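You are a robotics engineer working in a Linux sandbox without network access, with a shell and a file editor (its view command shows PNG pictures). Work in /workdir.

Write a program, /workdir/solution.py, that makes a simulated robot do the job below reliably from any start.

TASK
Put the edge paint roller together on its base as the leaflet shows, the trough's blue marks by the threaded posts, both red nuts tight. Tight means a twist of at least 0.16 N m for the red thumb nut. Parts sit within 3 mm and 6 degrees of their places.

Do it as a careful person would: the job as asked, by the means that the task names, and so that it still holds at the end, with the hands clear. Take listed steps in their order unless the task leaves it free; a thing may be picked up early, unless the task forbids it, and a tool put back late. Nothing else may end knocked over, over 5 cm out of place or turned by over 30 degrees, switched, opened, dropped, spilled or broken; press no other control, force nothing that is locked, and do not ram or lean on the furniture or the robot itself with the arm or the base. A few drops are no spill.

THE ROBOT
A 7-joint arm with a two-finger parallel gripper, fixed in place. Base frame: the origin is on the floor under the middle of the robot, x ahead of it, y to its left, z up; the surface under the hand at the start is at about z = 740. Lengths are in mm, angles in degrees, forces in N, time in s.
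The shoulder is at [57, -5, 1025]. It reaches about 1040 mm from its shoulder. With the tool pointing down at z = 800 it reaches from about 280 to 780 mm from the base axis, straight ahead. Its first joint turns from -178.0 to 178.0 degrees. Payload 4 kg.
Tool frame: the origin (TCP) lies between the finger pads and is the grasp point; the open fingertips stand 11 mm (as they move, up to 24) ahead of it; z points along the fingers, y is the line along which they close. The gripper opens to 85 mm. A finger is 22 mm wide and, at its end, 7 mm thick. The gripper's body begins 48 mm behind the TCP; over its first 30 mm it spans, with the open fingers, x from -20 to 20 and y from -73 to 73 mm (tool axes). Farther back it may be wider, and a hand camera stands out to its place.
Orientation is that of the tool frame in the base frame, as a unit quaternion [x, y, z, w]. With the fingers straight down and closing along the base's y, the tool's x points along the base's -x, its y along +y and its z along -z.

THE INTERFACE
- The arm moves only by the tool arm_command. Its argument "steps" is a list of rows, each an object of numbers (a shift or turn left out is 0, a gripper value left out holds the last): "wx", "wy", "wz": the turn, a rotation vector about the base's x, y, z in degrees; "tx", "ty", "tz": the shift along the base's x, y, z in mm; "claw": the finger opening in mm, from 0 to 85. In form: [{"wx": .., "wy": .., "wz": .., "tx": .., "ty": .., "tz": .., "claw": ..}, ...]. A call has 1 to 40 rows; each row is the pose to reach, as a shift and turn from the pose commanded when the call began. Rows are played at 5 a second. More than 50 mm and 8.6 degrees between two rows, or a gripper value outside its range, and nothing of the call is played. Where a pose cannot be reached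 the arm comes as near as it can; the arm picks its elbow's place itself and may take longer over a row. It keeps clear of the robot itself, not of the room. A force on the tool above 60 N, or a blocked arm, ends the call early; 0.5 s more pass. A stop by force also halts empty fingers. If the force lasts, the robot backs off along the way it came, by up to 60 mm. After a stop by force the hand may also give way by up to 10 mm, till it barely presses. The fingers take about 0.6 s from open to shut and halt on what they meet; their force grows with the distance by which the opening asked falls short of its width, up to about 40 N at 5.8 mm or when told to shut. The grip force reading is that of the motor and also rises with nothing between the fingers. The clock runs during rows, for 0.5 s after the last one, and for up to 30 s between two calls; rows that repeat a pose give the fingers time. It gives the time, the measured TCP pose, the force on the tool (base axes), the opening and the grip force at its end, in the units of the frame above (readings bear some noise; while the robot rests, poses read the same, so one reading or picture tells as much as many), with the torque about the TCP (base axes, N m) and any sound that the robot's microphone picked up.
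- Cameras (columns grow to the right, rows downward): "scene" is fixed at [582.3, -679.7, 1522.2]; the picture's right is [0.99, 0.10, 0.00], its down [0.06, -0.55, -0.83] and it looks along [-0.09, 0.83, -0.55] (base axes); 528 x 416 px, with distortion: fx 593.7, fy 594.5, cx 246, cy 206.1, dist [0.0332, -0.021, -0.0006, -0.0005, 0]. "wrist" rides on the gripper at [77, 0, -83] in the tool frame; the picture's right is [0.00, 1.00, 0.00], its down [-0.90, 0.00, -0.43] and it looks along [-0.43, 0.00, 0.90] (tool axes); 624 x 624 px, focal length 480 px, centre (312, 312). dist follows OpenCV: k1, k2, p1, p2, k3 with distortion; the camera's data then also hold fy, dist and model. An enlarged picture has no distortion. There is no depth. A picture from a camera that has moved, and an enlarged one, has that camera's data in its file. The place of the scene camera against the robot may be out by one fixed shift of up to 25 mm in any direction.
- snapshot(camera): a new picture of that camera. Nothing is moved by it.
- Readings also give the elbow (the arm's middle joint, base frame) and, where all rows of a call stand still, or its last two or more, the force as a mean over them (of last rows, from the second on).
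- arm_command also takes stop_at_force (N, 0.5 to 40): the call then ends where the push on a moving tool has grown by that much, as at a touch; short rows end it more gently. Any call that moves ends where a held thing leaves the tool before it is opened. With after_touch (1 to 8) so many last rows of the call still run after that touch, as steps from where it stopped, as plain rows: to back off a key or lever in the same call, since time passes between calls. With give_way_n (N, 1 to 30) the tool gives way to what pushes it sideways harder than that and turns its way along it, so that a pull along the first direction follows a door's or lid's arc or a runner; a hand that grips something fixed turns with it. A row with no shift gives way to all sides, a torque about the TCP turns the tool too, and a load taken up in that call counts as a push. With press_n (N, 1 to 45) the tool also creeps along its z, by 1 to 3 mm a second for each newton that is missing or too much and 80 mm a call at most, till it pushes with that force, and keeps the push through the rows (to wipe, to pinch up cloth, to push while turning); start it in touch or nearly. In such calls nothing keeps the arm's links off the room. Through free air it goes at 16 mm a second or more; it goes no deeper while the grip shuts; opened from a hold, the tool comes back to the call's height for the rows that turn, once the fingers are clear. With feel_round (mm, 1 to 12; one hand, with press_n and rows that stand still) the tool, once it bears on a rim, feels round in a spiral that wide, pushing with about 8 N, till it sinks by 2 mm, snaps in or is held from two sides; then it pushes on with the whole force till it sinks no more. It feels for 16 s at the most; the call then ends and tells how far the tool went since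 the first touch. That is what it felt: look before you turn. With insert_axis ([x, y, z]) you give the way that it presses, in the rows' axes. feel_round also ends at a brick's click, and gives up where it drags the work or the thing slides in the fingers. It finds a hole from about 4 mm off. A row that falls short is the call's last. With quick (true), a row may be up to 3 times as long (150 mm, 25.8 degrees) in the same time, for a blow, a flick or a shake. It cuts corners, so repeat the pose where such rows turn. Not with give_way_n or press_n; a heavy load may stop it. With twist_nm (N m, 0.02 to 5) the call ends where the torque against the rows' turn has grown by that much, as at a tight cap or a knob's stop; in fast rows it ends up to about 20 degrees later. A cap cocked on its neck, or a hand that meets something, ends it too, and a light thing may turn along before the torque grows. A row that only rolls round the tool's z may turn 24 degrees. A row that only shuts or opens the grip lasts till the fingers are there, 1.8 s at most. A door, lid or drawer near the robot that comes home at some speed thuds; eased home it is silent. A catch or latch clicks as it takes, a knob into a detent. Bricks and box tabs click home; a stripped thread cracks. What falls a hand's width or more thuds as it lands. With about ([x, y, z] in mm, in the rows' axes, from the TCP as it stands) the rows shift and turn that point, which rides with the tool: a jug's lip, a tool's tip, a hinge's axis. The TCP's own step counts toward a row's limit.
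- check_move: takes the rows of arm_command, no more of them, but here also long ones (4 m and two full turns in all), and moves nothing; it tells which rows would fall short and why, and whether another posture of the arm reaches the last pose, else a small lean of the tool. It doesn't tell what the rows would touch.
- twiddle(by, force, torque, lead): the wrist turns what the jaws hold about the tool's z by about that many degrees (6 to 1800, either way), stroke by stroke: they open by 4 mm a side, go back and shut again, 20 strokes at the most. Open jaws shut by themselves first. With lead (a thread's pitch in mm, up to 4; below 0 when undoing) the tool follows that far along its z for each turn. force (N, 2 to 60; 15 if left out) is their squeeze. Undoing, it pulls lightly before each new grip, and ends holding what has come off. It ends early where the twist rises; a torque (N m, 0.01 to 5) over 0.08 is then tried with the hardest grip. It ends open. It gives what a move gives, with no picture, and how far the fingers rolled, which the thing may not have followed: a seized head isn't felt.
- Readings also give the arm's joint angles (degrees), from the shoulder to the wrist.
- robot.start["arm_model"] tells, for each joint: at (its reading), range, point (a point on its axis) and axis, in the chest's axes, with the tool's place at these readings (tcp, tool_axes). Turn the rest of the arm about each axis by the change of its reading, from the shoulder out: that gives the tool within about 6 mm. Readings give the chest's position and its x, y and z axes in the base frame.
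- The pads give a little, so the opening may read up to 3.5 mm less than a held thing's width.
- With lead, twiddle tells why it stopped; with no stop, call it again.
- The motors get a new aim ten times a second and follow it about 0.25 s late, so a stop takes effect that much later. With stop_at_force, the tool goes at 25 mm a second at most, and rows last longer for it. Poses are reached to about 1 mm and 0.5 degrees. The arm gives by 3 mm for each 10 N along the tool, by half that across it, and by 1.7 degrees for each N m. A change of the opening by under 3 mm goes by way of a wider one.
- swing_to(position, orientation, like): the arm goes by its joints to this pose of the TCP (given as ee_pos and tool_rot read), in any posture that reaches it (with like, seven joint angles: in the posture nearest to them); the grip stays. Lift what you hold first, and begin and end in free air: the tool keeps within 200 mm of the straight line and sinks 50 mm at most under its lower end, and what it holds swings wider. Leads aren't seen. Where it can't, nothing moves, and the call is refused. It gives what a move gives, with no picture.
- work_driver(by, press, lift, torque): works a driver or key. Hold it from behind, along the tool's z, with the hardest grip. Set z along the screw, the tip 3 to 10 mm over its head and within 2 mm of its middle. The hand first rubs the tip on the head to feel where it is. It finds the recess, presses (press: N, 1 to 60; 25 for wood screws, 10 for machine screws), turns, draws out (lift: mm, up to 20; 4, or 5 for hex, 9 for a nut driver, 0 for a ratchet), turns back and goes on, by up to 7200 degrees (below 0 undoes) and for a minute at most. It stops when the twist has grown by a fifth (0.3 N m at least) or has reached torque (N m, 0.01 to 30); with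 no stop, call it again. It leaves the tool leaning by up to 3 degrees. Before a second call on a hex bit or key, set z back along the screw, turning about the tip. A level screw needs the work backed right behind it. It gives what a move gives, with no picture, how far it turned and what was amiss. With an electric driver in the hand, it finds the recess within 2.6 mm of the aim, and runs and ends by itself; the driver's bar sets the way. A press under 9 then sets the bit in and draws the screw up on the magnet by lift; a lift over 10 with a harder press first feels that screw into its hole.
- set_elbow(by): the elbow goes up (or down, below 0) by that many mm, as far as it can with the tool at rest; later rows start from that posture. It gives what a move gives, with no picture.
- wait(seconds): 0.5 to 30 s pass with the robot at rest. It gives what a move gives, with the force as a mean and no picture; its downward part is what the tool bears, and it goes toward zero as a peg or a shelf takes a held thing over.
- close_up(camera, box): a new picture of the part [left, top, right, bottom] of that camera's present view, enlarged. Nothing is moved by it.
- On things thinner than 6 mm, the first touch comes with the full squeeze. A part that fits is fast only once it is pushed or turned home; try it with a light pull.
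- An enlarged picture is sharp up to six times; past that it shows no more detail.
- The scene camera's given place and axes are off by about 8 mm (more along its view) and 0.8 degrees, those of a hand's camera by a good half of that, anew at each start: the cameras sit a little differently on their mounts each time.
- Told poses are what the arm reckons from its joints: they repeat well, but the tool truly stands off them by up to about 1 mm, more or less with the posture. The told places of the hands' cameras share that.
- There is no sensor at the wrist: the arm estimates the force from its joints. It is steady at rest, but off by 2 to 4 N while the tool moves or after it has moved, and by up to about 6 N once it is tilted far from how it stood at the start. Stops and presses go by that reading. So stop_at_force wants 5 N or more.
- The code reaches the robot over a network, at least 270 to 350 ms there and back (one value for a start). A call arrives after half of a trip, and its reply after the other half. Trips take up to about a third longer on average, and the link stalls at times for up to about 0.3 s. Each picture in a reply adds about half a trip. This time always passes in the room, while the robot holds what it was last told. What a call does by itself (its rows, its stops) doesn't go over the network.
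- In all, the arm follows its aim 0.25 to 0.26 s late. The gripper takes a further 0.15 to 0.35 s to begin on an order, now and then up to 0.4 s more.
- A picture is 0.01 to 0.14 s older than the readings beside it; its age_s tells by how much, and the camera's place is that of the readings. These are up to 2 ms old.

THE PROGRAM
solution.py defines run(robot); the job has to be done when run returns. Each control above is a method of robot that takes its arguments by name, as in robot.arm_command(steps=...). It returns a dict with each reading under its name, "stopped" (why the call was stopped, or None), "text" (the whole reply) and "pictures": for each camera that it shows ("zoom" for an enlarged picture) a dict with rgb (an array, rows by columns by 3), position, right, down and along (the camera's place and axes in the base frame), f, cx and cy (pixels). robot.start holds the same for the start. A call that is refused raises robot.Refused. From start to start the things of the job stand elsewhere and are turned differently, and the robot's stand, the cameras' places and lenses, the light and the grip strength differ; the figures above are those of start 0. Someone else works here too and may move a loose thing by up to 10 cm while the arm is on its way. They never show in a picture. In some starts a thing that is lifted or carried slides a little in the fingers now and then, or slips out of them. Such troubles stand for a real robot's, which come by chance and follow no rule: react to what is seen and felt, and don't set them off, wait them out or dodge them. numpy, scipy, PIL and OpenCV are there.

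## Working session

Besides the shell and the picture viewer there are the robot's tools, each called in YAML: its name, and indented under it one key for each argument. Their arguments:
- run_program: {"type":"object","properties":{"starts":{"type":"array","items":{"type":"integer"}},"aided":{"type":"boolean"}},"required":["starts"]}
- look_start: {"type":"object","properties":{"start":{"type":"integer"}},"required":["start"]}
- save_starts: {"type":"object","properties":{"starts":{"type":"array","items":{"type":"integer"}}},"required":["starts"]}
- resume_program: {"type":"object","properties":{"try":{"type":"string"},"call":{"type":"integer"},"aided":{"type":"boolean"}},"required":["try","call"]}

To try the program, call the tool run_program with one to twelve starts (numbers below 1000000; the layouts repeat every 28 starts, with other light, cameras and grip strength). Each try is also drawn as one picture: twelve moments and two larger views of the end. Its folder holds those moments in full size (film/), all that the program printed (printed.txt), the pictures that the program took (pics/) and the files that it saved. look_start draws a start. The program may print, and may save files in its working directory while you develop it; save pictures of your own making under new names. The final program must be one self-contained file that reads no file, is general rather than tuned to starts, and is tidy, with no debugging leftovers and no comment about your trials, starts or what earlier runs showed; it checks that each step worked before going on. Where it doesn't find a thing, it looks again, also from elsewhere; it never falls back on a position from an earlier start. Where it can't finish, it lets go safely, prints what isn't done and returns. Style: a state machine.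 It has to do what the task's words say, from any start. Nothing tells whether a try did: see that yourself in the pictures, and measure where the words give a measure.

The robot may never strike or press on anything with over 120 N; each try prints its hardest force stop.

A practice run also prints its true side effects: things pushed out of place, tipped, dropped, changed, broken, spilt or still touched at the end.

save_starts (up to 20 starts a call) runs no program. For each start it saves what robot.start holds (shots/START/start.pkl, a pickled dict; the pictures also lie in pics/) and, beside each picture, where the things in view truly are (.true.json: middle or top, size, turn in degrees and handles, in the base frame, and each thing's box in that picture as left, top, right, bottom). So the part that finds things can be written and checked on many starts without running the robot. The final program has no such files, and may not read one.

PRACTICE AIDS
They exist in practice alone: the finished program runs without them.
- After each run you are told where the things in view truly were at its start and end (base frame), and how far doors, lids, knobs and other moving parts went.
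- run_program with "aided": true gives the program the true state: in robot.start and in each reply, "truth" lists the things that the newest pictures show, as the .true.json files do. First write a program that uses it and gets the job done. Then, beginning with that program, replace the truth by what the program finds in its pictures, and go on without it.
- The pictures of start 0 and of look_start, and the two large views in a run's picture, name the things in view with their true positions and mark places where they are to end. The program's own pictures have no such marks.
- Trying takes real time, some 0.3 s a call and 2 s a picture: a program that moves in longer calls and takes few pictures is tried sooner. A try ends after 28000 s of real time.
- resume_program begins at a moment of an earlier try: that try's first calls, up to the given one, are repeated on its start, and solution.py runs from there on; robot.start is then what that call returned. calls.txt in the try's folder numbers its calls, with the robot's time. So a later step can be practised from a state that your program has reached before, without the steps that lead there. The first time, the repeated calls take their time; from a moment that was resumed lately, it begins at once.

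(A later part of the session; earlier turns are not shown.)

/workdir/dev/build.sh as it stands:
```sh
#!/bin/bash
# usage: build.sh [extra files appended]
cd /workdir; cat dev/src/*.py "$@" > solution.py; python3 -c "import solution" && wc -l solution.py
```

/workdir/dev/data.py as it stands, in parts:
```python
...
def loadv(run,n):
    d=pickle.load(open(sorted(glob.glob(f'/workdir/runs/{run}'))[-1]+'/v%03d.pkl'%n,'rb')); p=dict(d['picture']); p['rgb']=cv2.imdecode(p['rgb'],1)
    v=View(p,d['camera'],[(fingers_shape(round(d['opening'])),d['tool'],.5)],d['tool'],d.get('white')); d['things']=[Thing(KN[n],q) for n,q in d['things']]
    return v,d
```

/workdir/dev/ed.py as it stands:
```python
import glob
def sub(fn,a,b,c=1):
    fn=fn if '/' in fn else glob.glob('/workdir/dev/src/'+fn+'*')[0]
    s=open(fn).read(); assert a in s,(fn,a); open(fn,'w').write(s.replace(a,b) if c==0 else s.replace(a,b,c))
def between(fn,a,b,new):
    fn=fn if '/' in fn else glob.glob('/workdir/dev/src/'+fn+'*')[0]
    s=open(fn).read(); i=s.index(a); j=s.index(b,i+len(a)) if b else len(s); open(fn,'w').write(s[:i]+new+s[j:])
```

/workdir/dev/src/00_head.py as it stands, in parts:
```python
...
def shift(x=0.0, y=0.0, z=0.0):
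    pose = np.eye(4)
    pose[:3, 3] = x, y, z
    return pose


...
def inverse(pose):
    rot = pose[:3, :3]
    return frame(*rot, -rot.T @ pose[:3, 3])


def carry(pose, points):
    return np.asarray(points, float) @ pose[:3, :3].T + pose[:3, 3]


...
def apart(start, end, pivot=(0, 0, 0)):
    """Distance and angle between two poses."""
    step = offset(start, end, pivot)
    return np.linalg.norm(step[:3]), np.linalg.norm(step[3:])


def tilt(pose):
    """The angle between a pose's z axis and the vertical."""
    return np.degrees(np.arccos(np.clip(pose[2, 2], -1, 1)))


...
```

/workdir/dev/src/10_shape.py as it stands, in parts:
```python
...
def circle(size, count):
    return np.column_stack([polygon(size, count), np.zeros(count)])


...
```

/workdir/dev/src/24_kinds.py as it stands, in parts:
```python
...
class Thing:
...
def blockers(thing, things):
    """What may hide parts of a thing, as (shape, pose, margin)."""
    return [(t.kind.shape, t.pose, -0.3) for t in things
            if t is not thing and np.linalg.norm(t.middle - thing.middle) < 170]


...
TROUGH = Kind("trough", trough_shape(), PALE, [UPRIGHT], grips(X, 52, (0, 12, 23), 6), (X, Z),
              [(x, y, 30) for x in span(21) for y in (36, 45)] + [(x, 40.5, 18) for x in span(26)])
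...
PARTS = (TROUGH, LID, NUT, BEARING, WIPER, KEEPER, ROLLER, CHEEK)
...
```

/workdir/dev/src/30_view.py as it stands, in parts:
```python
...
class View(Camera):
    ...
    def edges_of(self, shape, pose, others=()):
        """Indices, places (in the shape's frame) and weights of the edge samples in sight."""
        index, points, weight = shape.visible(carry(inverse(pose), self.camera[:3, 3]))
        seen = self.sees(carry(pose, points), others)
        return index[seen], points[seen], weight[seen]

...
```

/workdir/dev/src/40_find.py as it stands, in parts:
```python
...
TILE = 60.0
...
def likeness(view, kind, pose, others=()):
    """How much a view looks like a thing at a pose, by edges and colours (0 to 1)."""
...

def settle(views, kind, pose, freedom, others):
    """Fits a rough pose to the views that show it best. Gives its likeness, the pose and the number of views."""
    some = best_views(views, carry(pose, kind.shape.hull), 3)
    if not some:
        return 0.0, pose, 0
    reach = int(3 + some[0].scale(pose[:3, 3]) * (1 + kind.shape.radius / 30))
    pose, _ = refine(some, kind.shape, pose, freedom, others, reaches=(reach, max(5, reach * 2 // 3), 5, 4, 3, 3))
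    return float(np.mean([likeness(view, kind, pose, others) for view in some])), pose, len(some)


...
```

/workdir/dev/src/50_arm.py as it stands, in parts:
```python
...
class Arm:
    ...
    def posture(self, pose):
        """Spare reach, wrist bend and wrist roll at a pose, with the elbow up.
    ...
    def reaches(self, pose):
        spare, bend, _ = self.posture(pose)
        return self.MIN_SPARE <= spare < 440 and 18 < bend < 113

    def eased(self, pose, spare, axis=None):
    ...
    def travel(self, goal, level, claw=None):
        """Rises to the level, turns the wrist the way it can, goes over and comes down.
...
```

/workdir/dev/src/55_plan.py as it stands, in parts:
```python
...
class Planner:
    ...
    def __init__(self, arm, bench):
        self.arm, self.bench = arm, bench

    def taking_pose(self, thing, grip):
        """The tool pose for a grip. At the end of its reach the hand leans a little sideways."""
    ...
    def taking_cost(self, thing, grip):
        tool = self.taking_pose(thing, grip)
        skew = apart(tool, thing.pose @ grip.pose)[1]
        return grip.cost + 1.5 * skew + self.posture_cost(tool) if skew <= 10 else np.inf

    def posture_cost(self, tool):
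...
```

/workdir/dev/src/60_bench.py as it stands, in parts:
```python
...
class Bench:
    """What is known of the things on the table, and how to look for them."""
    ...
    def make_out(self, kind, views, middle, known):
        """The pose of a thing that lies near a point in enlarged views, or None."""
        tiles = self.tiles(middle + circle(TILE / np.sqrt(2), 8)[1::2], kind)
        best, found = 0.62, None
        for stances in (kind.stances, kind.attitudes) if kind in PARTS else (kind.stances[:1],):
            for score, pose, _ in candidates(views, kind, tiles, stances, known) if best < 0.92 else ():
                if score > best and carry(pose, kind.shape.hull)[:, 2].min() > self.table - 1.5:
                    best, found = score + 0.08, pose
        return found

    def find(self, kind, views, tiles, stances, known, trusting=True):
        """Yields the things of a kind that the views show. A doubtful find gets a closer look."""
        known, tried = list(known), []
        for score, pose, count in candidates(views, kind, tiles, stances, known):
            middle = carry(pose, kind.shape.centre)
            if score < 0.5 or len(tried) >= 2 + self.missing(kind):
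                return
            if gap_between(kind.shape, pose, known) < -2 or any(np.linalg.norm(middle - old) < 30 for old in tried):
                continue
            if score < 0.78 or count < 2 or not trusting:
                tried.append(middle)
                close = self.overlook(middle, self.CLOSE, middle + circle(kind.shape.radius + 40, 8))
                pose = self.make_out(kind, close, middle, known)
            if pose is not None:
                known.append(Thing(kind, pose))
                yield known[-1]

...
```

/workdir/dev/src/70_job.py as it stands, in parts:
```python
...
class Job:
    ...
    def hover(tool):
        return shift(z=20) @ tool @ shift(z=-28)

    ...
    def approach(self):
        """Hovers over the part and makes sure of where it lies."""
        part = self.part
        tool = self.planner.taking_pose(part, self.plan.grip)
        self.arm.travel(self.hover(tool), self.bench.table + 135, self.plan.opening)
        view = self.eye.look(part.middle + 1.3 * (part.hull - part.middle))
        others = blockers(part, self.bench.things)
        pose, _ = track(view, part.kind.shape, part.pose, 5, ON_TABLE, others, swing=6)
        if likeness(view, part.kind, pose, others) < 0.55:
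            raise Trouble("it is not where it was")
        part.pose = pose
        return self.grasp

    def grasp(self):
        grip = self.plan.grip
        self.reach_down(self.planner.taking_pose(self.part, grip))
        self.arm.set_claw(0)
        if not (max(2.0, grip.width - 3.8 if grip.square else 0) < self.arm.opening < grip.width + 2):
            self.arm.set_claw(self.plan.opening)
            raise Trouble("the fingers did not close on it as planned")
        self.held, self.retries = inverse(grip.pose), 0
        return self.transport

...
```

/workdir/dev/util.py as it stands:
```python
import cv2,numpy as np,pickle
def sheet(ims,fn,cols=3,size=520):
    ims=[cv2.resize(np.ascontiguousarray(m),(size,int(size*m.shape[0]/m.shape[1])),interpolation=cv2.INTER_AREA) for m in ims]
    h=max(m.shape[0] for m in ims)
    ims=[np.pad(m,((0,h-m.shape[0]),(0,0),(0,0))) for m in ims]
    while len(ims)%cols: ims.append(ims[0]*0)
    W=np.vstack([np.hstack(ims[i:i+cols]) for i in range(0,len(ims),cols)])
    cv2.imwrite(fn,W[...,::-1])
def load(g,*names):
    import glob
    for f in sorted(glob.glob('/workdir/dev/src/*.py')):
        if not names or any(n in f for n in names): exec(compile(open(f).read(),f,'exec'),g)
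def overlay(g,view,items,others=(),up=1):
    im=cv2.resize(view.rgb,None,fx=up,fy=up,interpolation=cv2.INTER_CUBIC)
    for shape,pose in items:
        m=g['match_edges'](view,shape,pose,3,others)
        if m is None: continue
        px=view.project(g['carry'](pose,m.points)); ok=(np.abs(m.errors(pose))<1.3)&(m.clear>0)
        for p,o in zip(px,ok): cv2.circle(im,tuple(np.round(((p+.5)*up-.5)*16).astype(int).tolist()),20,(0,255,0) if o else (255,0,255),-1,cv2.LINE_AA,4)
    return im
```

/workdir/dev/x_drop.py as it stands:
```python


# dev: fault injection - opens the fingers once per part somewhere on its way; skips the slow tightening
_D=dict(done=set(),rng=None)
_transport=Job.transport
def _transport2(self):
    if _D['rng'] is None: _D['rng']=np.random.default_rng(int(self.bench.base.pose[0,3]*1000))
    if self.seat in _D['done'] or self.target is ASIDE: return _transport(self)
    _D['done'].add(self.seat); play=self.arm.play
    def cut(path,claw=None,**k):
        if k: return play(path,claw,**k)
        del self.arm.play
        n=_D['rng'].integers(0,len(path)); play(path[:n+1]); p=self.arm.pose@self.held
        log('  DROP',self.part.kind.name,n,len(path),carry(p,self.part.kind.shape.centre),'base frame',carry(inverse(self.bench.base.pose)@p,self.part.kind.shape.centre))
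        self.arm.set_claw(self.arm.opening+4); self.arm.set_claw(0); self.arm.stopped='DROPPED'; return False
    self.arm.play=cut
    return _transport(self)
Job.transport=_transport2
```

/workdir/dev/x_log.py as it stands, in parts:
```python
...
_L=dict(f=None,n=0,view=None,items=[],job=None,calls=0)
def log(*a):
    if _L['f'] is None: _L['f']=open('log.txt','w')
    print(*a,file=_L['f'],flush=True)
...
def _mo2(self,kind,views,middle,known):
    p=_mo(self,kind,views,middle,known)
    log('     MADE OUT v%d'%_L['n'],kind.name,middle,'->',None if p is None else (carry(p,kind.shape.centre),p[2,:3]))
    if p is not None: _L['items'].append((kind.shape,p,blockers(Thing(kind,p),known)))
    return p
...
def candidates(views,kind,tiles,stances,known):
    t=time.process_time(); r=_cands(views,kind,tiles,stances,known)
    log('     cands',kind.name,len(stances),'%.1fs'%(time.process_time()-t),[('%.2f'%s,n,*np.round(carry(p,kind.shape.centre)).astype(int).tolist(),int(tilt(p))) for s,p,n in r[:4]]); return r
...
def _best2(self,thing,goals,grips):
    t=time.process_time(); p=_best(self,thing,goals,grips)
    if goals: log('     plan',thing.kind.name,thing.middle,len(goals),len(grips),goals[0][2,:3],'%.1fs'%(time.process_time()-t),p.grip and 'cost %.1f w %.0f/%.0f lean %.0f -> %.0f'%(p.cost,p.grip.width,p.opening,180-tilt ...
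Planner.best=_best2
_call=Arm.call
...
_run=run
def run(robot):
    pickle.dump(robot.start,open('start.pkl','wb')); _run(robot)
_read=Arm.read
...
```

```bash
cd /workdir/dev; python3 - <<'E'
from ed import *
sub('/workdir/dev/x_log.py',"180-tilt(p.goal@p.grip.pose))); return p","180-tilt(p.goal@p.grip.pose)))\n    return p")
E
cd ..; grep -n -A75 'DROP ' runs/027_start13/log.txt | cut -c1-330; echo; grep -n -A22 'DROP ' runs/027_start9/log.txt | cut -c1-230
```

```text
33:  DROP trough 28 47 [309.98 319.65 852.34] base frame [-206.48  129.37  112.36]
34-     #65 arm_command {} stop: None z 875.4 F [0.7, -1.8, -3.2] w 56.0 0.1 {'heard': 'thud'}
35-     #66 arm_command {} stop: None z 875.3 F [0.8, -1.2, -3.0] w 0.0 27.8 {}
36-  TROUBLE the arm was stopped on its way (DROPPED)
37-#66 t=236 recover [trough] w=0.0 h=83.2
38-     #67 arm_command {} stop: None z 880.5 F [2.2, 0.7, -4.2] w 0.0 27.9 {}
39-     #68 arm_command {} stop: None z 880.6 F [0.6, 1.4, -4.0] w 84.8 0.0 {}
40-     review [310.14 319.76 852.36] 3 from v31
41-     cands trough 1 3.8s [('0.92', 3, 321, 318, 755, 0), ('0.40', 3, 321, 318, 755, 0), ('0.28', 3, 339, 334, 755, 0), ('0.27', 3, 341, 347, 755, 0)]
42-     cands trough 6 4.7s [('0.93', 3, 321, 318, 755, 179), ('0.93', 3, 321, 318, 755, 179), ('0.93', 3, 321, 318, 755, 179), ('0.93', 3, 321, 318, 755, 179)]
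43-     MADE OUT v37 trough [320.95 318.21 755.03] -> (array([320.67, 318.25, 754.95]), array([-0.,  0., -1.]))
44-     known [('base', 550, 360, 780, 0), ('parts board', 690, 247, 750, 0), ('lid', 378, 263, 752, 0), ('nut', 599, -12, 747, 0), ('nut', 591, 82, 747, 0), ('bearing', 434, 557, 747, 0), ('bearing', 447, 247, 747, 0), ('wiper', 690, 247, 767, 0), ('keeper', 619, 199, 758, 0), ('keeper', 672, 163, 758, 0), ('roller', 738, 317, 
45-#82 t=266 choose [trough] w=84.8 
46-     plan trough [320.67 318.25 754.95] 1 96 [ 0. -0.  1.] 0.0s None
47-#82 t=266 rearrange [trough] w=84.8 
48-     plan trough [320.67 318.25 754.95] 12 258 [0. 0. 1.] 0.1s None
49-     plan trough [320.67 318.25 754.95] 48 258 [0.   0.26 0.97] 0.1s None
50-     plan trough [320.67 318.25 754.95] 24 258 [0.   0.5  0.87] 0.1s None
51-     plan trough [320.67 318.25 754.95] 8 258 [0.   0.71 0.71] 0.1s None
52-     plan trough [320.67 318.25 754.95] 12 258 [0. 0. 1.] 0.1s None
53-     plan trough [320.67 318.25 754.95] 48 258 [0.   0.26 0.97] 0.1s None
54-     plan trough [320.67 318.25 754.95] 16 258 [0.   0.5  0.87] 0.1s None
55-     plan trough [320.67 318.25 754.95] 16 258 [0.   0.71 0.71] 0.1s None
56-     plan trough [320.67 318.25 754.95] 12 258 [0. 0. 1.] 0.1s None
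57-     plan trough [320.67 318.25 754.95] 48 258 [0.   0.26 0.97] 0.1s None
58-     plan trough [320.67 318.25 754.95] 16 258 [0.   0.5  0.87] 0.1s None
59-     plan trough [320.67 318.25 754.95] 16 258 [0.   0.71 0.71] 0.1s None
60-     plan trough [320.67 318.25 754.95] 2 258 [ 1. -0.  0.] 0.1s None
61-     plan trough [320.67 318.25 754.95] 6 258 [ 0.97 -0.26  0.  ] 0.1s None
62-     plan trough [320.67 318.25 754.95] 4 258 [ 0.87 -0.5   0.  ] 0.1s None
63-     plan trough [320.67 318.25 754.95] 4 258 [ 0.71 -0.71  0.  ] 0.1s cost 85.3 w 52/68 lean 45 -> 60
64-#82 t=266 approach [trough] w=84.8 
65-     OFF [-33.42   0.63  87.6    0.65  -0.42  -3.75] q [ 46.6  63.7 -12.4  43.    2.8 117.5 168. ] posture [ 25.9  115.87 178.4 ] ['out of reach, approached as far as the arm can: row 29 (row 29: joint 6 at its end (1 is at the shoulder); short by 16.0 mm and 2.0 degrees)', "joints allow a turn about the tool's z of: [350.0, 
66-  TROUBLE the arm was stopped on its way (the pose was not reached)
67-#83 t=282 recover [trough] w=68.0 
68-     #84 arm_command {} stop: None z 912.5 F [-0.3, -0.9, -0.9] w 68.0 0.1 {}
69-     OFF [ 1.4   0.1   1.6   0.49 -0.35 -0.14] q [ 46.4  63.1 -12.5  42.8   2.8 117.8 168.1] posture [ 49.72 118.31 173.24] ["joints allow a turn about the tool's z of: [0.0, -10.0]"]
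70-     #85 arm_command {} stop: None z 912.4 F [-0.4, -0.7, -0.9] w 84.8 0.2 {}
71-     review [320.67 318.25 754.95] 3 from v38
72-     known [('base', 550, 360, 780, 0), ('parts board', 690, 247, 750, 0), ('lid', 378, 263, 752, 0), ('nut', 599, -12, 747, 0), ('nut', 591, 82, 747, 0), ('bearing', 434, 557, 747, 0), ('bearing', 447, 247, 747, 0), ('wiper', 690, 247, 767, 0), ('keeper', 619, 199, 758, 0), ('keeper', 672, 163, 758, 0), ('roller', 738, 317, 
73-#92 t=300 choose [trough] w=84.8 
74-     plan trough [321.29 318.43 755.37] 1 96 [ 0. -0.  1.] 0.0s None
75-#92 t=300 rearrange [trough] w=84.8 
76-     plan trough [321.29 318.43 755.37] 12 258 [0. 0. 1.] 0.1s None
77-     plan trough [321.29 318.43 755.37] 48 258 [0.   0.26 0.97] 0.1s None
78-     plan trough [321.29 318.43 755.37] 24 258 [0.   0.5  0.87] 0.1s None
79-     plan trough [321.29 318.43 755.37] 8 258 [0.   0.71 0.71] 0.1s None
80-     plan trough [321.29 318.43 755.37] 12 258 [0. 0. 1.] 0.1s None
81-     plan trough [321.29 318.43 755.37] 48 258 [0.   0.26 0.97] 0.1s None
82-     plan trough [321.29 318.43 755.37] 16 258 [0.   0.5  0.87] 0.1s None
83-     plan trough [321.29 318.43 755.37] 16 258 [0.   0.71 0.71] 0.1s None
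84-     plan trough [321.29 318.43 755.37] 12 258 [0. 0. 1.] 0.1s None
85-     plan trough [321.29 318.43 755.37] 48 258 [0.   0.26 0.97] 0.1s None
86-     plan trough [321.29 318.43 755.37] 16 258 [0.   0.5  0.87] 0.1s None
87-     plan trough [321.29 318.43 755.37] 16 258 [0.   0.71 0.71] 0.1s None
88-     plan trough [321.29 318.43 755.37] 2 258 [ 1. -0.  0.] 0.1s None
89-     plan trough [321.29 318.43 755.37] 6 258 [ 0.97 -0.26  0.  ] 0.1s None
90-     plan trough [321.29 318.43 755.37] 4 258 [ 0.87 -0.5   0.  ] 0.1s None
91-     plan trough [321.29 318.43 755.37] 4 258 [ 0.71 -0.71  0.  ] 0.1s cost 85.4 w 52/68 lean 45 -> 60
92-#92 t=300 approach [trough] w=84.8 
93-     OFF [-37.83  -3.54 102.67   0.92  -0.6   -4.88] q [ 45.   61.9 -15.9  44.6   4.  117.6 165.5] posture [ 25.36 116.05 178.42] ['out of reach, approached as far as the arm can: row 30 (row 30: joint 6 at its end (1 is at the shoulder); short by 29.0 mm and 3.0 degrees)', "joints allow a turn about the tool's z of: [350.0, 
94-  TROUBLE the arm was stopped on its way (the pose was not reached)
95-#93 t=313 recover [trough] w=68.0 
96-     #94 arm_command {} stop: None z 928.5 F [2.1, -1.4, -0.9] w 68.0 0.0 {}
97-     OFF [ 1.8   0.3   2.1   0.72 -0.54 -0.08] q [ 44.7  61.  -16.1  44.7   4.  117.6 165.6] posture [ 54.08 118.31 172.37] ["joints allow a turn about the tool's z of: [0.0, -10.0]"]
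98-     #95 arm_command {} stop: None z 928.6 F [2.0, -1.2, -0.5] w 84.8 0.1 {}
99-     review [321.29 318.43 755.37] 3 from v41
100-     OFF [-0.52  0.08 -0.22  1.08 -0.09 -0.01] q [ 78.8  13.8  34.2 124.3 -37.7  20.5  42. ] posture [368.51  18.22  12.48] ["joints allow a turn about the tool's z of: [110.0, -240.0]"]
101-     OFF [-0.9  -0.3  -1.42  0.32 -0.1   0.13] q [101.8  -7.2  57.8 118.8  11.9  40.2 -11.6] posture [339.37  40.32  -1.08] ["joints allow a turn about the tool's z of: [170.0, -250.0]"]
102-     known [('base', 550, 360, 780, 0), ('parts board', 690, 247, 750, 0), ('lid', 378, 263, 752, 0), ('nut', 599, -12, 747, 0), ('nut', 591, 82, 747, 0), ('bearing', 434, 557, 747, 0), ('bearing', 447, 247, 747, 0), ('wiper', 690, 247, 767, 0), ('keeper', 619, 199, 758, 0), ('keeper', 672, 163, 758, 0), ('roller', 738, 317,
103-#102 t=332 choose [trough] w=84.8 
104-     plan trough [321.18 318.38 755.5 ] 1 96 [ 0. -0.  1.] 0.0s None
105-#102 t=332 rearrange [trough] w=84.8 
106-     plan trough [321.18 318.38 755.5 ] 12 260 [0. 0. 1.] 0.1s None
107-     plan trough [321.18 318.38 755.5 ] 48 260 [0.   0.26 0.97] 0.1s None
108-     plan trough [321.18 318.38 755.5 ] 24 260 [0.   0.5  0.87] 0.1s None

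38:  DROP trough 22 24 [530.25 224.62 788.95] base frame [ 0.33  0.41 48.92]
39-     #67 arm_command {} stop: None z 811.7 F [0.6, -0.2, 0.5] w 56.0 0.0 {}
40-     #68 arm_command {} stop: None z 811.7 F [0.5, -0.2, 0.4] w 0.0 33.4 {}
41-  TROUBLE the arm was stopped on its way (DROPPED)
42-#68 t=198 recover [trough] w=0.0 h=19.7
43-     #70 arm_command {} stop: None z 875.0 F [1.8, -0.8, -1.1] w 85.2 0.0 {}
44-     review [530.2  224.62 788.78] 3 from v31
45-     cands trough 1 6.0s [('0.96', 3, 530, 224, 770, 0), ('0.41', 3, 530, 224, 770, 0), ('0.38', 3, 559, 236, 770, 0), ('0.26', 3, 557, 235, 770, 0)]
46-     cands trough 6 6.4s [('0.99', 3, 530, 225, 770, 179), ('0.99', 3, 530, 225, 770, 179), ('0.99', 3, 530, 225, 770, 179), ('0.92', 3, 530, 225, 770, 0)]
47-     MADE OUT v37 trough [529.94 224.41 769.63] -> (array([530.08, 224.57, 769.76]), array([-0., -0., -1.]))
48-     known [('base', 530, 225, 780, 0), ('parts board', 680, 101, 749, 0), ('lid', 490, 67, 752, 0), ('nut', 616, -62, 747, 0), ('nut', 543, -33, 747, 0), ('bearing', 522, 412, 747, 0), ('bearing', 457, 481, 747, 0), ('wiper', 
49-#85 t=239 choose [trough] w=85.2 
50-     plan trough [530.08 224.57 769.76] 1 96 [ 0. -0.  1.] 0.0s None
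51-#85 t=239 rearrange [trough] w=85.2 
52-     plan trough [530.08 224.57 769.76] 12 46 [0. 0. 1.] 0.0s None
53-     plan trough [530.08 224.57 769.76] 48 46 [0.   0.26 0.97] 0.0s None
54-     plan trough [530.08 224.57 769.76] 16 46 [0.   0.5  0.87] 0.0s None
55-     plan trough [530.08 224.57 769.76] 16 46 [0.   0.71 0.71] 0.0s None
56-     plan trough [530.08 224.57 769.76] 12 46 [0. 0. 1.] 0.0s None
57-     plan trough [530.08 224.57 769.76] 48 46 [0.   0.26 0.97] 0.0s None
58-     plan trough [530.08 224.57 769.76] 16 46 [0.   0.5  0.87] 0.0s None
59-     plan trough [530.08 224.57 769.76] 16 46 [0.   0.71 0.71] 0.0s None
60-     plan trough [530.08 224.57 769.76] 12 46 [0. 0. 1.] 0.0s None
```

View /workdir/runs/027_start13/film.png

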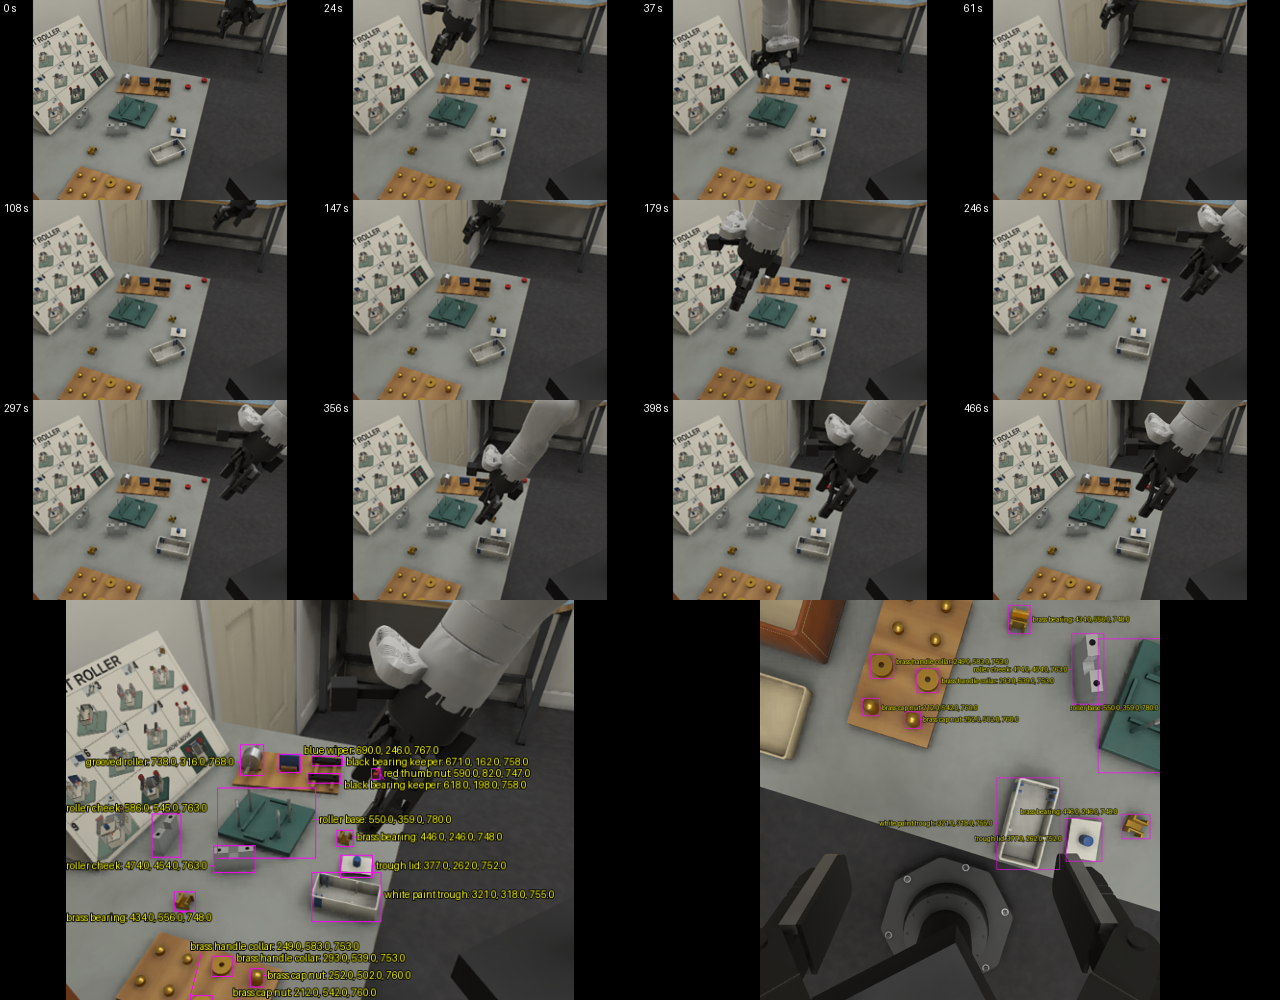

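```bash
cd /workdir/dev; grep -n "return p$" x_log.py | head -3; python3 - <<'E'
from ed import *
sub('40','''def settle(views''','''def evidence(views, kind, pose, others):
    """The amount of edge that speaks for a pose, less that which speaks against it.

    A bare outline may fit several poses; this prefers the one that also explains the details.
    """
    return sum(view.edges_of(kind.shape, pose, others)[2].sum() * (likeness(view, kind, pose, others) - 0.5)
               for view in views)


def settle(views''')
between('60',"        best, found = 0.62, None","    def find(self",'''        most, found = 0.0, None
        for stances, trust in ((kind.stances, 1.0), (kind.attitudes, 0.8)) if kind in PARTS else ((kind.stances[:1], 1.0),):
            for score, pose, _ in candidates(views, kind, tiles, stances, known):
                weight = trust * evidence(views, kind, pose, blockers(Thing(kind, pose), known)) if score > 0.6 else 0
                if weight > most and carry(pose, kind.shape.hull)[:, 2].min() > self.table - 1.5:
                    most, found = weight, pose
        return found

''')
sub('55','''        self.arm, self.bench = arm, bench
''','''        self.arm, self.bench = arm, bench
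        self.failures = []  # tool poses at which taking a part went wrong
''')
sub('55','''        return grip.cost + 1.5 * skew + self.posture_cost(tool) if skew <= 10 else np.inf
''','''        failed = sum(max(apart(tool, failure)) < 20 for failure in self.failures)
        return grip.cost + 1.5 * skew + 4 * failed ** 2 + self.posture_cost(tool) if skew <= 10 and failed < 3 else np.inf
''')
sub('50','''        spare, bend, _ = self.posture(pose)
        return self.MIN_SPARE <= spare < 440 and 18 < bend < 113
''','''        """Whether the arm reaches a pose, and its wrist can bend enough to come down to it."""
        spare, bend, _ = self.posture(pose)
        return self.MIN_SPARE <= spare < 440 and 18 < bend < 113 and self.posture(shift(z=130) @ pose)[1] < 115
''')
sub('70','''        self.arm.travel(self.hover(tool), self.bench.table + 135, self.plan.opening)
''','''        self.planner.failures.append(tool)  # until the grip has worked
        self.arm.travel(self.hover(tool), self.bench.table + 135, self.plan.opening)
''')
sub('70','''        self.held, self.retries = inverse(grip.pose), 0
''','''        self.planner.failures.pop()
        self.held, self.retries = inverse(grip.pose), 0
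''')
sub('/workdir/dev/x_log.py',"    if p is not None: _L['items']","    log('       truth',[(t['centre'],t['tilt'],t['yaw']) for t in _L.get('truth') or [] if t['name'].split()[-1]==kind.name and 'cap' not in t['name']])\n    _L.setdefault('mo',[]).append((_L['n'],kind.name,middle,[(t.kind.name,t.pose) for t in known],_L.get('truth'))); pickle.dump(_L['mo'],open('mo.pkl','wb'))\n    if p is not None: _L['items']")
sub('/workdir/dev/x_log.py',"    pickle.dump(robot.start,open('start.pkl','wb')); _run(robot)","""    cu=robot.close_up
    def cu2(**k):
        r=cu(**k); _L['truth']=r.get('truth'); return r
    robot.close_up=cu2
    pickle.dump(robot.start,open('start.pkl','wb')); _run(robot)""")
E
cat > t_mo.py <<'E'
from data import *
def mo(run,n,kind,middle,known=None,show=False):
    vs=[loadv(run,k) for k in range(n-3,n+1)]; d=vs[-1][1]; vs=[v for v,_ in vs]
    b=Bench(None,None,None); b.table=d['table']; b.things=d['things']; known=known or b.things; middle=np.array(middle,float)
    tiles=b.tiles(middle + circle(TILE / np.sqrt(2), 8)[1::2], kind)
    for st in (kind.stances,kind.attitudes):
        t=time.time(); c=candidates(vs,kind,tiles,st,known)
        r=sorted({(round(evidence(vs,kind,p,blockers(Thing(kind,p),known))),round(s,2),*np.round(carry(p,kind.shape.centre)).astype(int).tolist(),int(tilt(p))) for s,p,_ in c},reverse=True)
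        u=[]; [u.append(x) for x in r if all(abs(x[-1]-y[-1])>3 for y in u)]
        print(run,n,kind.name,len(st),'%.0fs'%(time.time()-t),u[:4],flush=True)
if __name__=='__main__':
    mo('027_start13',37,TROUGH,(321,318,755)); mo('027_start9',37,TROUGH,(530,224,770))
E
python3 t_mo.py; python3 t_plan.py | head -30
```

```text
51:    return p
66:    return p
027_start13 37 trough 6 5s [(283, 0.84, 321, 318, 755, 0), (161, 0.93, 321, 318, 755, 179), (-111, 0.25, 321, 320, 766, 89)]
027_start13 37 trough 198 68s [(310, 0.86, 321, 319, 756, 0), (72, 0.79, 321, 318, 755, 178), (60, 0.73, 321, 318, 758, 173), (-15, 0.48, 322, 319, 761, 165)]
027_start9 37 trough 6 7s [(413, 0.92, 530, 225, 770, 0), (157, 0.99, 530, 225, 770, 179), (-153, 0.2, 494, 223, 808, 90)]
027_start9 37 trough 198 115s [(421, 0.93, 530, 225, 769, 0), (16, 0.61, 522, 225, 782, 159), (-59, 0.4, 530, 224, 789, 114), (-69, 0.39, 519, 223, 804, 143)]
0 tr:52+16 c10 OV105/0|ch:68+16 L8/8 c9
1 be:21+16 L8/8 c12 OV79/0
2 tr:52+16 c8 OV50/0
4 ch:68+16 L8/8 c9
7 tr:52+16 c10 OV78/0
11 be:21+16 c10
12 tr:52+16 c10 OV71/0|be:21+16 L8/8 c10
13 ch:68+16 L8/8 c10
15 be:21+10 L6/0 c20
20 tr:52+16 c8 OV89/0|ch:68+16 L8/8 c11
21 be:21+16 L15/15 c19 OV109/0
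22 tr:52+16 c8 OV46/0
25 tr:52+16 c9 OV114/0
27 ch:68+16 L15/15 c12
```

```bash
cd /workdir/dev; python3 - <<'E'
from ed import *
between('60',"        most, found = 0.0, None","    def find(self",'''        most, likely, found = 0.0, 0.0, None
        for stances in (kind.stances, kind.attitudes) if kind in PARTS else (kind.stances[:1],):
            for score, pose, _ in candidates(views, kind, tiles, stances, known):
                weight = evidence(views, kind, pose, blockers(Thing(kind, pose), known)) if score > 0.6 else 0.0
                if weight > most and carry(pose, kind.shape.hull)[:, 2].min() > self.table - 1.5:
                    most, likely, found = weight, score, pose
            if likely > 0.82:
                break
            most *= 1.25  # a leaning pose has more freedom, and has to fit better for that
        return found

''')
E
cd ..; dev/build.sh dev/x_log.py dev/x_drop.py
```

```text
2131 solution.py
```

run_program:
  starts: [9,13]
  aided: true

```text
start 9: the program ran to its end; ended at 1496 s after 387 calls; force stops 0; side effects: none; picture: runs/028_start9/film.png
truly, at the start (base frame, mm): roller base middle [530.0, 224.0, 780.0], turned -69.0 degrees; white paint trough middle [349.0, 159.0, 755.0], turned -150.0 degrees; roller cheek middle [463.0, 377.0, 763.0], turned 45.0 degrees; brass bearing middle [522.0, 412.0, 748.0], turned -96.0 degrees; black bearing keeper middle [601.0, 67.0, 758.0], turned -45.0 degrees; roller cheek middle [425.0, 358.0, 763.0], turned -121.0 degrees; brass bearing middle [458.0, 480.0, 748.0], turned -9.0 degrees; black bearing keeper middle [646.0, 21.0, 758.0], turned -45.0 degrees; grooved roller middle [741.0, 160.0, 768.0], turned -45.0 degrees; blue wiper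 middle [681.0, 100.0, 767.0], turned 45.0 degrees; trough lid middle [490.0, 67.0, 752.0], turned 117.0 degrees; red thumb nut middle [543.0, -34.0, 747.0], turned 15.0 degrees; red thumb nut middle [616.0, -62.0, 747.0], turned -79.0 degrees; brass cap nut middle [177.0, 436.0, 760.0], turned -45.0 degrees; brass cap nut middle [216.0, 396.0, 760.0], turned -45.0 degrees; brass handle collar middle [214.0, 477.0, 753.0], turned -45.0 degrees
truly, at the end (base frame, mm): roller base middle [530.0, 225.0, 780.0], turned -69.0 degrees; white paint trough middle [531.0, 224.0, 769.0], turned -69.0 degrees; roller cheek middle [422.0, 356.0, 763.0], turned -119.0 degrees; brass bearing middle [522.0, 412.0, 748.0], turned -96.0 degrees; black bearing keeper middle [601.0, 67.0, 758.0], turned -45.0 degrees; roller cheek middle [527.0, 268.0, 777.0], turned -70.0 degrees; brass bearing middle [458.0, 480.0, 748.0], turned -9.0 degrees; black bearing keeper middle [646.0, 21.0, 758.0], turned -45.0 degrees; grooved roller middle [741.0, 160.0, 768.0], turned -45.0 degrees; blue wiper middle [681.0, 100.0, 767.0], turned 45.0 degrees; trough lid middle [490.0, 67.0, 752.0], turned 117.0 degrees; red thumb nut middle [543.0, -34.0, 747.0], turned 15.0 degrees; red thumb nut middle [616.0, -62.0, 747.0], turned -79.0 degrees; leaflet middle [784.0, 396.0, 873.0], turned -52.0 degrees; brass corner stud middle [290.0, 474.0, 753.0], turned -45.0 degrees; brass handle collar middle [257.0, 433.0, 753.0], turned -45.0 degrees
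truly, parts that move: closing tab turns from 0 (shut) to 100 (open) degrees: 85 at the start, 85 to 85 on the way, 85 at the end
trough: it is not where it was
trough: the arm was stopped on its way (DROPPED)
left cheek: the arm was stopped on its way (DROPPED)
left cheek: it does not go in
left cheek: it does not go in
left cheek: it does not go in
left cheek: it does not go in
left cheek: the arm was stopped on its way (stopped in row 15: the held thing left the tool; the commanded pose is now the measured one)
left cheek: the arm was stopped on its way (stopped in row 9: the held thing left the tool; the commanded pose is now the measured one)
left cheek: the arm was stopped on its way (the pose was not reached)
left cheek: the arm was stopped on its way (the pose was not reached)
left cheek: the arm was stopped on its way (the pose was not reached)
Not done: left cheek, right cheek, left bearing, right bearing, wiper, roller, left keeper, right keeper, left nut, right nut, lid

start 13: the program ran to its end; ended at 2723 s after 588 calls; force stops 0; side effects: none; picture: runs/028_start13/film.png
truly, at the start (base frame, mm): roller base middle [550.0, 359.0, 780.0], turned 41.0 degrees; white paint trough middle [315.0, 341.0, 755.0], turned 180.0 degrees; roller cheek middle [474.0, 454.0, 763.0], turned 159.0 degrees; brass bearing middle [434.0, 556.0, 748.0], turned -41.0 degrees; black bearing keeper middle [618.0, 198.0, 758.0], turned -35.0 degrees; roller cheek middle [586.0, 545.0, 763.0], turned 49.0 degrees; brass bearing middle [446.0, 246.0, 748.0], turned 128.0 degrees; black bearing keeper middle [671.0, 162.0, 758.0], turned -35.0 degrees; grooved roller middle [738.0, 316.0, 768.0], turned -35.0 degrees; blue wiper middle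 [690.0, 246.0, 767.0], turned 55.0 degrees; trough lid middle [377.0, 262.0, 752.0], turned -126.0 degrees; red thumb nut middle [590.0, 82.0, 747.0], turned 71.0 degrees; red thumb nut middle [598.0, -13.0, 747.0], turned -5.0 degrees; roller parts board middle [690.0, 246.0, 750.0], turned -35.0 degrees
truly, at the end (base frame, mm): roller base middle [550.0, 359.0, 780.0], turned 41.0 degrees; white paint trough middle [550.0, 359.0, 769.0], turned 41.0 degrees; roller cheek middle [511.0, 342.0, 777.0], turned -139.0 degrees; brass bearing middle [434.0, 556.0, 748.0], turned -41.0 degrees; black bearing keeper middle [618.0, 198.0, 758.0], turned -35.0 degrees; roller cheek middle [573.0, 397.0, 777.0], turned 40.0 degrees; brass bearing middle [446.0, 246.0, 748.0], turned 128.0 degrees; black bearing keeper middle [671.0, 162.0, 758.0], turned -35.0 degrees; grooved roller middle [738.0, 316.0, 768.0], turned -35.0 degrees; blue wiper middle [690.0, 246.0, 767.0], turned 55.0 degrees; trough lid middle [377.0, 262.0, 752.0], turned -126.0 degrees; red thumb nut middle [590.0, 82.0, 747.0], turned 71.0 degrees; red thumb nut middle [598.0, -13.0, 747.0], turned -5.0 degrees; brass handle collar middle [293.0, 539.0, 753.0], turned -45.0 degrees; brass cap nut middle [252.0, 502.0, 760.0], turned -45.0 degrees; brass corner stud middle [325.0, 580.0, 753.0], turned -45.0 degrees
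truly, parts that move: vanity case lid turns from 0 (shut) to 102 (open) degrees: 102 at the start, 102 to 102 on the way, 102 at the end; closing tab turns from 0 (shut) to 100 (open) degrees: 85 at the start, 85 to 85 on the way, 85 at the end
trough: the arm was stopped on its way (DROPPED)
left cheek: the arm was stopped on its way (DROPPED)
right cheek: the arm was stopped on its way (DROPPED)
Not done: right cheek, left bearing, right bearing, wiper, roller, left keeper, right keeper, left nut, right nut, lid
```

```bash
cd /workdir; cat > dev/lg.sh <<'E'
#!/bin/bash
# lg.sh RUN FROM TO : condensed log
awk -v a=$2 -v b=$3 '/^#[0-9]+ /{n=substr($1,2)+0} n>=a&&n<=b' /workdir/runs/$1/log.txt | grep -vE 'known \[|s None$|SITS .* True|arm_command \{\} stop: None|track base' | sed -E "s/\[\"joints allow.*//; s/array//g; s/  +/ /g; s/'//g" | cut -c1-${4:-170}
E
chmod +x dev/lg.sh; dev/lg.sh 028_start9 88 215 | head -120
```

```text
#88 t=298 transport [trough] w=52.0 h=-5.4
 #89 arm_command {stop_at_force: 12} stop: None z 807.2 F [2.4, -0.9, -0.9] w 52.0 42.4 {}
#90 t=304 align [trough] w=52.0 h=20.3
 v39 track trough 0.81 [ 0.07 -0.41 0.04 0.2 -0.11 -0.15]
#91 t=304 insert [trough] w=52.0 h=20.3
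 #92 arm_command {stop_at_force: 7} stop: None z 791.9 F [0.9, 0.2, 2.5] w 52.0 42.6 {}
 h=0.5 err [-0.56 -0.09]
#92 t=308 release [trough] w=52.0 h=0.5
#94 t=312 verify [trough] w=58.0 
#95 t=312 choose [trough] w=58.0 
 plan cheek [462.59 377.1 762.31] 2 288 [-0. -0. 1.] 0.2s cost 4.5 w 68/84 lean 0 -> 0
 plan cheek [424.32 357.59 762.12] 2 288 [-0. -0. 1.] 0.1s cost 3.9 w 68/84 lean 0 -> 0
#95 t=312 approach [left cheek] w=58.0 
 v41 track cheek 0.88 [ 0.04 -0.56 0.63 -0. 0.01 -0.18]
#98 t=326 grasp [left cheek] w=84.0 
 #99 arm_command {stop_at_force: 9} stop: None z 783.7 F [1.7, -2.7, 0.3] w 84.0 0.0 {}
#100 t=332 transport [left cheek] w=68.0 h=-13.8
 #101 arm_command {stop_at_force: 12} stop: None z 804.1 F [2.4, -0.9, -2.6] w 68.0 42.6 {}
 DROP cheek 13 16 [528.2 268.2 860.51] base frame [-41.64 13.56 120.63]
 TROUBLE the arm was stopped on its way (DROPPED)
#104 t=341 recover [left cheek] w=0.0 h=84.1
 review [527.79 268.46 860.91] 3 from v42
 cands cheek 1 4.3s [(0.40, 3, 574, 249, 807, 0), (0.38, 2, 678, 398, 763, 0), (0.36, 2, 462, 378, 808, 0), (0.35, 3, 495, 234, 807, 0)]
 cands cheek 3 15.8s [(0.42, 3, 575, 240, 818, 89), (0.42, 3, 574, 249, 807, 179), (0.42, 2, 514, 209, 818, 89), (0.41, 2, 462, 377, 808, 179)]
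 cands cheek 98 463.6s [(0.52, 2, 501, 209, 812, 100), (0.49, 2, 522, 218, 809, 81), (0.47, 3, 527, 240, 822, 108), (0.43, 3, 511, 224, 796, 98)]
 cands cheek 4 10.2s [(0.38, 3, 486, 220, 791, 90), (0.38, 3, 512, 215, 791, 89), (0.36, 3, 482, 231, 818, 89), (0.28, 3, 480, 207, 818, 89)]
 cands cheek 98 324.7s [(0.45, 3, 560, 237, 828, 147), (0.39, 2, 468, 205, 820, 84), (0.37, 3, 560, 240, 817, 90), (0.35, 3, 538, 240, 817, 105)]
 MADE OUT v48 cheek [501.48 209.15 812.09] -> None
 truth [([463.0, 377.0, 763.0], 0, 45.0), ([527.0, 269.0, 777.0], 0, -69.0)]
#120 t=401 inspect [left cheek] w=85.2 
#124 t=438 choose [left cheek] w=85.2 
 plan cheek [462.56 377.25 762.07] 2 288 [ 0. -0. 1.] 0.2s cost 4.4 w 68/84 lean 0 -> 0
#124 t=438 approach [left cheek] w=85.2 
 v51 track cheek 0.78 [-0.01 -0.72 0.59 0. 0.02 0.11]
#126 t=448 grasp [left cheek] w=85.2 
 #127 arm_command {stop_at_force: 9} stop: None z 783.7 F [1.5, -1.8, -1.4] w 85.2 0.0 {}
#128 t=454 transport [left cheek] w=68.0 h=-13.1
 #129 arm_command {stop_at_force: 12} stop: None z 803.4 F [1.0, -1.9, -1.6] w 68.0 42.7 {}
#130 t=460 align [left cheek] w=68.0 h=80.9
 v52 track cheek 0.92 [ 0.39 0.32 0.03 -0.08 0.13 0.25]
#131 t=460 insert [left cheek] w=68.0 h=80.5
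 #132 arm_command {stop_at_force: 7} stop: row 17: the force on the tool chan z 844.3 F [1.2, -0.9, 1.2] w 68.0 42.1 {}
 h=46.4 err [ 0.06 -0.16]
 #133 arm_command {stop_at_force: 7} stop: row 5: the force on the tool chang z 844.3 F [1.0, -0.4, 1.0] w 68.0 43.2 {}
 h=46.4 err [ 0.06 -0.16]
 #134 arm_command {press_n: 10, feel_round: 2.5, insert_axis: [0, 0, -1]} stop: None z 844.6 F [5.9, -1.7, 7.3] w 68.0 42.8 {the tool went since the first touch: [-2.0, -
 h=46.7 err [-0.61 1.1 ]
 h=46.6 err [-0.54 1.12]
 OFF [-2.45 0.66 -3.38 0.04 0.25 0. ] q [ 37.1 41.8 12.3 84.8 -10.1 53.8 -92. ] posture [ 184.24 53.64 -100.16] 
 TROUBLE it does not go in
#135 t=486 recover [left cheek] w=68.0 h=46.6
 #136 arm_command {stop_at_force: 12} stop: None z 862.9 F [6.3, 1.0, -3.2] w 68.0 42.7 {}
 OFF [-0.8 0.8 -1.98 0.19 -0.13 0. ] q [ 37.3 40.3 12.6 83.9 -9.8 56.1 -92.3] posture [ 180.59 56.12 -100.14] 
#136 t=488 transport [left cheek] w=68.0 h=65.0
 #137 arm_command {stop_at_force: 12} stop: None z 884.0 F [1.6, -0.8, -1.9] w 68.0 42.6 {}
 OFF [-2.6 0.8 -0.88 0.2 0.28 0. ] q [ 37.5 38.7 12.8 82.5 -9.5 59.3 -92.6] posture [ 174.86 58.96 -100.14] 
#138 t=491 align [left cheek] w=68.0 h=79.9
 v53 track cheek 0.89 [-0.01 0.01 -0.02 0.03 0.05 -0.06]
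#139 t=491 insert [left cheek] w=68.0 h=79.8
 #140 arm_command {stop_at_force: 7} stop: row 17: the force on the tool chan z 844.3 F [1.4, -1.3, 0.6] w 68.0 42.2 {}
 h=46.3 err [-0.08 0.08]
 #141 arm_command {stop_at_force: 7} stop: row 5: the force on the tool chang z 844.3 F [1.3, -1.0, 0.0] w 68.0 42.0 {}
 h=46.3 err [-0.08 0.08]
 #142 arm_command {press_n: 10, feel_round: 2.5, insert_axis: [0, 0, -1]} stop: row 2: it sank and bears again, or z 844.7 F [2.5, -1.3, 1.5] w 68.0 42.5 {the tool went s
 h=46.7 err [0.01 0.96]
 TROUBLE it does not go in
#142 t=507 recover [left cheek] w=68.0 h=46.7
 #143 arm_command {stop_at_force: 12} stop: None z 865.1 F [1.7, 0.0, -0.8] w 68.0 42.4 {}
#143 t=509 put_down [left cheek] w=68.0 h=67.1
#143 t=509 transport [left cheek] w=68.0 h=80.8
 #144 arm_command {stop_at_force: 12} stop: None z 885.4 F [2.7, -0.1, -1.6] w 68.0 42.5 {}
#145 t=515 align [left cheek] w=68.0 h=13.3
 v54 track cheek 0.88 [ 0.02 -0.02 -0. -0.03 0.04 0.03]
#146 t=515 lower [left cheek] w=68.0 h=13.4
 #147 arm_command {stop_at_force: 5} stop: None z 784.2 F [0.8, -0.2, 0.3] w 68.0 43.0 {}
#147 t=518 release [left cheek] w=68.0 h=0.0
#149 t=521 recover [left cheek] w=74.5 
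 review [362.3 326.76 762.7 ] 3 from v55
 cands cheek 1 3.7s [(0.86, 3, 363, 326, 763, 0), (0.38, 2, 477, 208, 807, 0), (0.35, 3, 399, 348, 763, 0), (0.32, 3, 326, 305, 763, 0)]
 cands cheek 4 3.8s [(0.82, 3, 363, 326, 762, 0), (0.82, 3, 363, 326, 762, 0), (0.82, 3, 363, 326, 762, 0), (0.82, 3, 363, 326, 762, 0)]
 cands cheek 98 111.9s [(0.85, 3, 363, 327, 762, 0), (0.85, 3, 363, 327, 762, 0), (0.85, 3, 363, 327, 762, 0), (0.85, 3, 363, 327, 762, 0)]
 MADE OUT v61 cheek [362.66 326.28 762.83] -> (([362.75, 326.47, 762.37]), ([ 0., -0., 1.]))
 truth [([363.0, 327.0, 763.0], 0, 120.0), ([527.0, 268.0, 777.0], 0, -71.0)]
 cands cheek 3 12.4s [(0.53, 2, 509, 225, 791, 90), (0.49, 2, 480, 232, 818, 89), (0.42, 3, 217, 182, 774, 90), (0.38, 2, 516, 309, 776, 179)]
 cands cheek 4 9.7s [(0.35, 3, 509, 219, 791, 89), (0.32, 3, 532, 254, 807, 0), (0.32, 3, 533, 254, 807, 179), (0.30, 3, 509, 225, 791, 90)]
 cands cheek 98 315.7s [(0.46, 3, 514, 221, 778, 101), (0.38, 3, 499, 217, 825, 97), (0.33, 2, 469, 207, 824, 86), (0.31, 3, 510, 218, 790, 96)]
 MADE OUT v65 cheek [508.69 225.47 791.08] -> None
 truth [([363.0, 327.0, 763.0], 0, 120.0), ([527.0, 268.0, 777.0], 0, -71.0)]
 cands cheek 98 173.0s [(0.46, 3, 356, 338, 774, 76), (0.40, 3, 503, 303, 776, 150), (0.39, 3, 493, 299, 776, 155), (0.37, 3, 491, 298, 776, 126)]
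#173 t=600 inspect [left cheek] w=85.2 
#177 t=638 choose [left cheek] w=85.2 
 plan cheek [362.75 326.47 762.37] 2 288 [ 0. -0. 1.] 0.1s cost 3.3 w 68/84 lean 0 -> 0
#177 t=638 approach [left cheek] w=85.2 
 v68 track cheek 0.92 [ 0.12 -0.32 0.34 0. 0.02 0.02]
#179 t=645 grasp [left cheek] w=85.2 
 #180 arm_command {stop_at_force: 9} stop: None z 784.0 F [2.5, 1.0, -0.9] w 85.2 0.1 {}
#181 t=651 transport [left cheek] w=68.0 h=-13.4
 #182 arm_command {stop_at_force: 12} stop: None z 804.3 F [0.8, -0.6, 0.0] w 68.0 42.9 {}
#183 t=656 align [left cheek] w=68.0 h=80.4
 v69 track cheek 0.89 [-0.6 0.02 0. -0.04 0.02 -0.31]
#184 t=656 insert [left cheek] w=68.0 h=80.0
 #185 arm_command {stop_at_force: 7} stop: row 17: the force on the tool chan z 843.8 F [1.6, -1.3, 0.6] w 68.0 43.0 {}
 h=46.0 err [0.46 0. ]
 #186 arm_command {stop_at_force: 7} stop: row 4: the force on the tool chang z 843.9 F [1.4, -1.1, -0.3] w 68.0 43.2 {}
 h=46.1 err [ 0.37 -0.03]
 #187 arm_command {press_n: 10, feel_round: 2.5, insert_axis: [0, 0, -1]} stop: None z 844.2 F [5.8, 0.9, 1.8] w 68.0 43.5 {the tool went since the first touch: [-1.9, 0.
 h=46.4 err [-1.16 1.16]
 h=46.3 err [-1.21 1.17]
 OFF [-2.41 -0.2 -0.91 -0.22 0.29 0.42] q [ 23.8 42.6 -9.4 83.4 6.8 54.3 -103.7] posture [182.24 53.98 -98.06] 
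 h=46.4 err [-1.23 0.73]
 OFF [-1.3 0.72 -0.62 0.22 0.12 0. ] q [ 23.6 42.8 -9.5 83.1 6.6 54.6 -103.4] posture [181.33 54.44 -97.66] 
 TROUBLE it does not go in
#189 t=683 recover [left cheek] w=68.0 h=46.4
 #190 arm_command {stop_at_force: 12} stop: None z 864.2 F [0.7, -1.1, -1.7] w 68.0 42.6 {}
#190 t=685 transport [left cheek] w=68.0 h=66.4
 #191 arm_command {stop_at_force: 12} stop: None z 883.5 F [1.3, -0.5, -1.8] w 68.0 43.0 {}
#192 t=689 align [left cheek] w=68.0 h=81.4
 v70 track cheek 0.87 [ 0. -0. 0.01 -0.09 -0.08 0.03]
#193 t=689 insert [left cheek] w=68.0 h=81.5
 #194 arm_command {stop_at_force: 7} stop: row 17: the force on the tool chan z 844.2 F [0.2, -1.5, 1.8] w 68.0 42.8 {}
```

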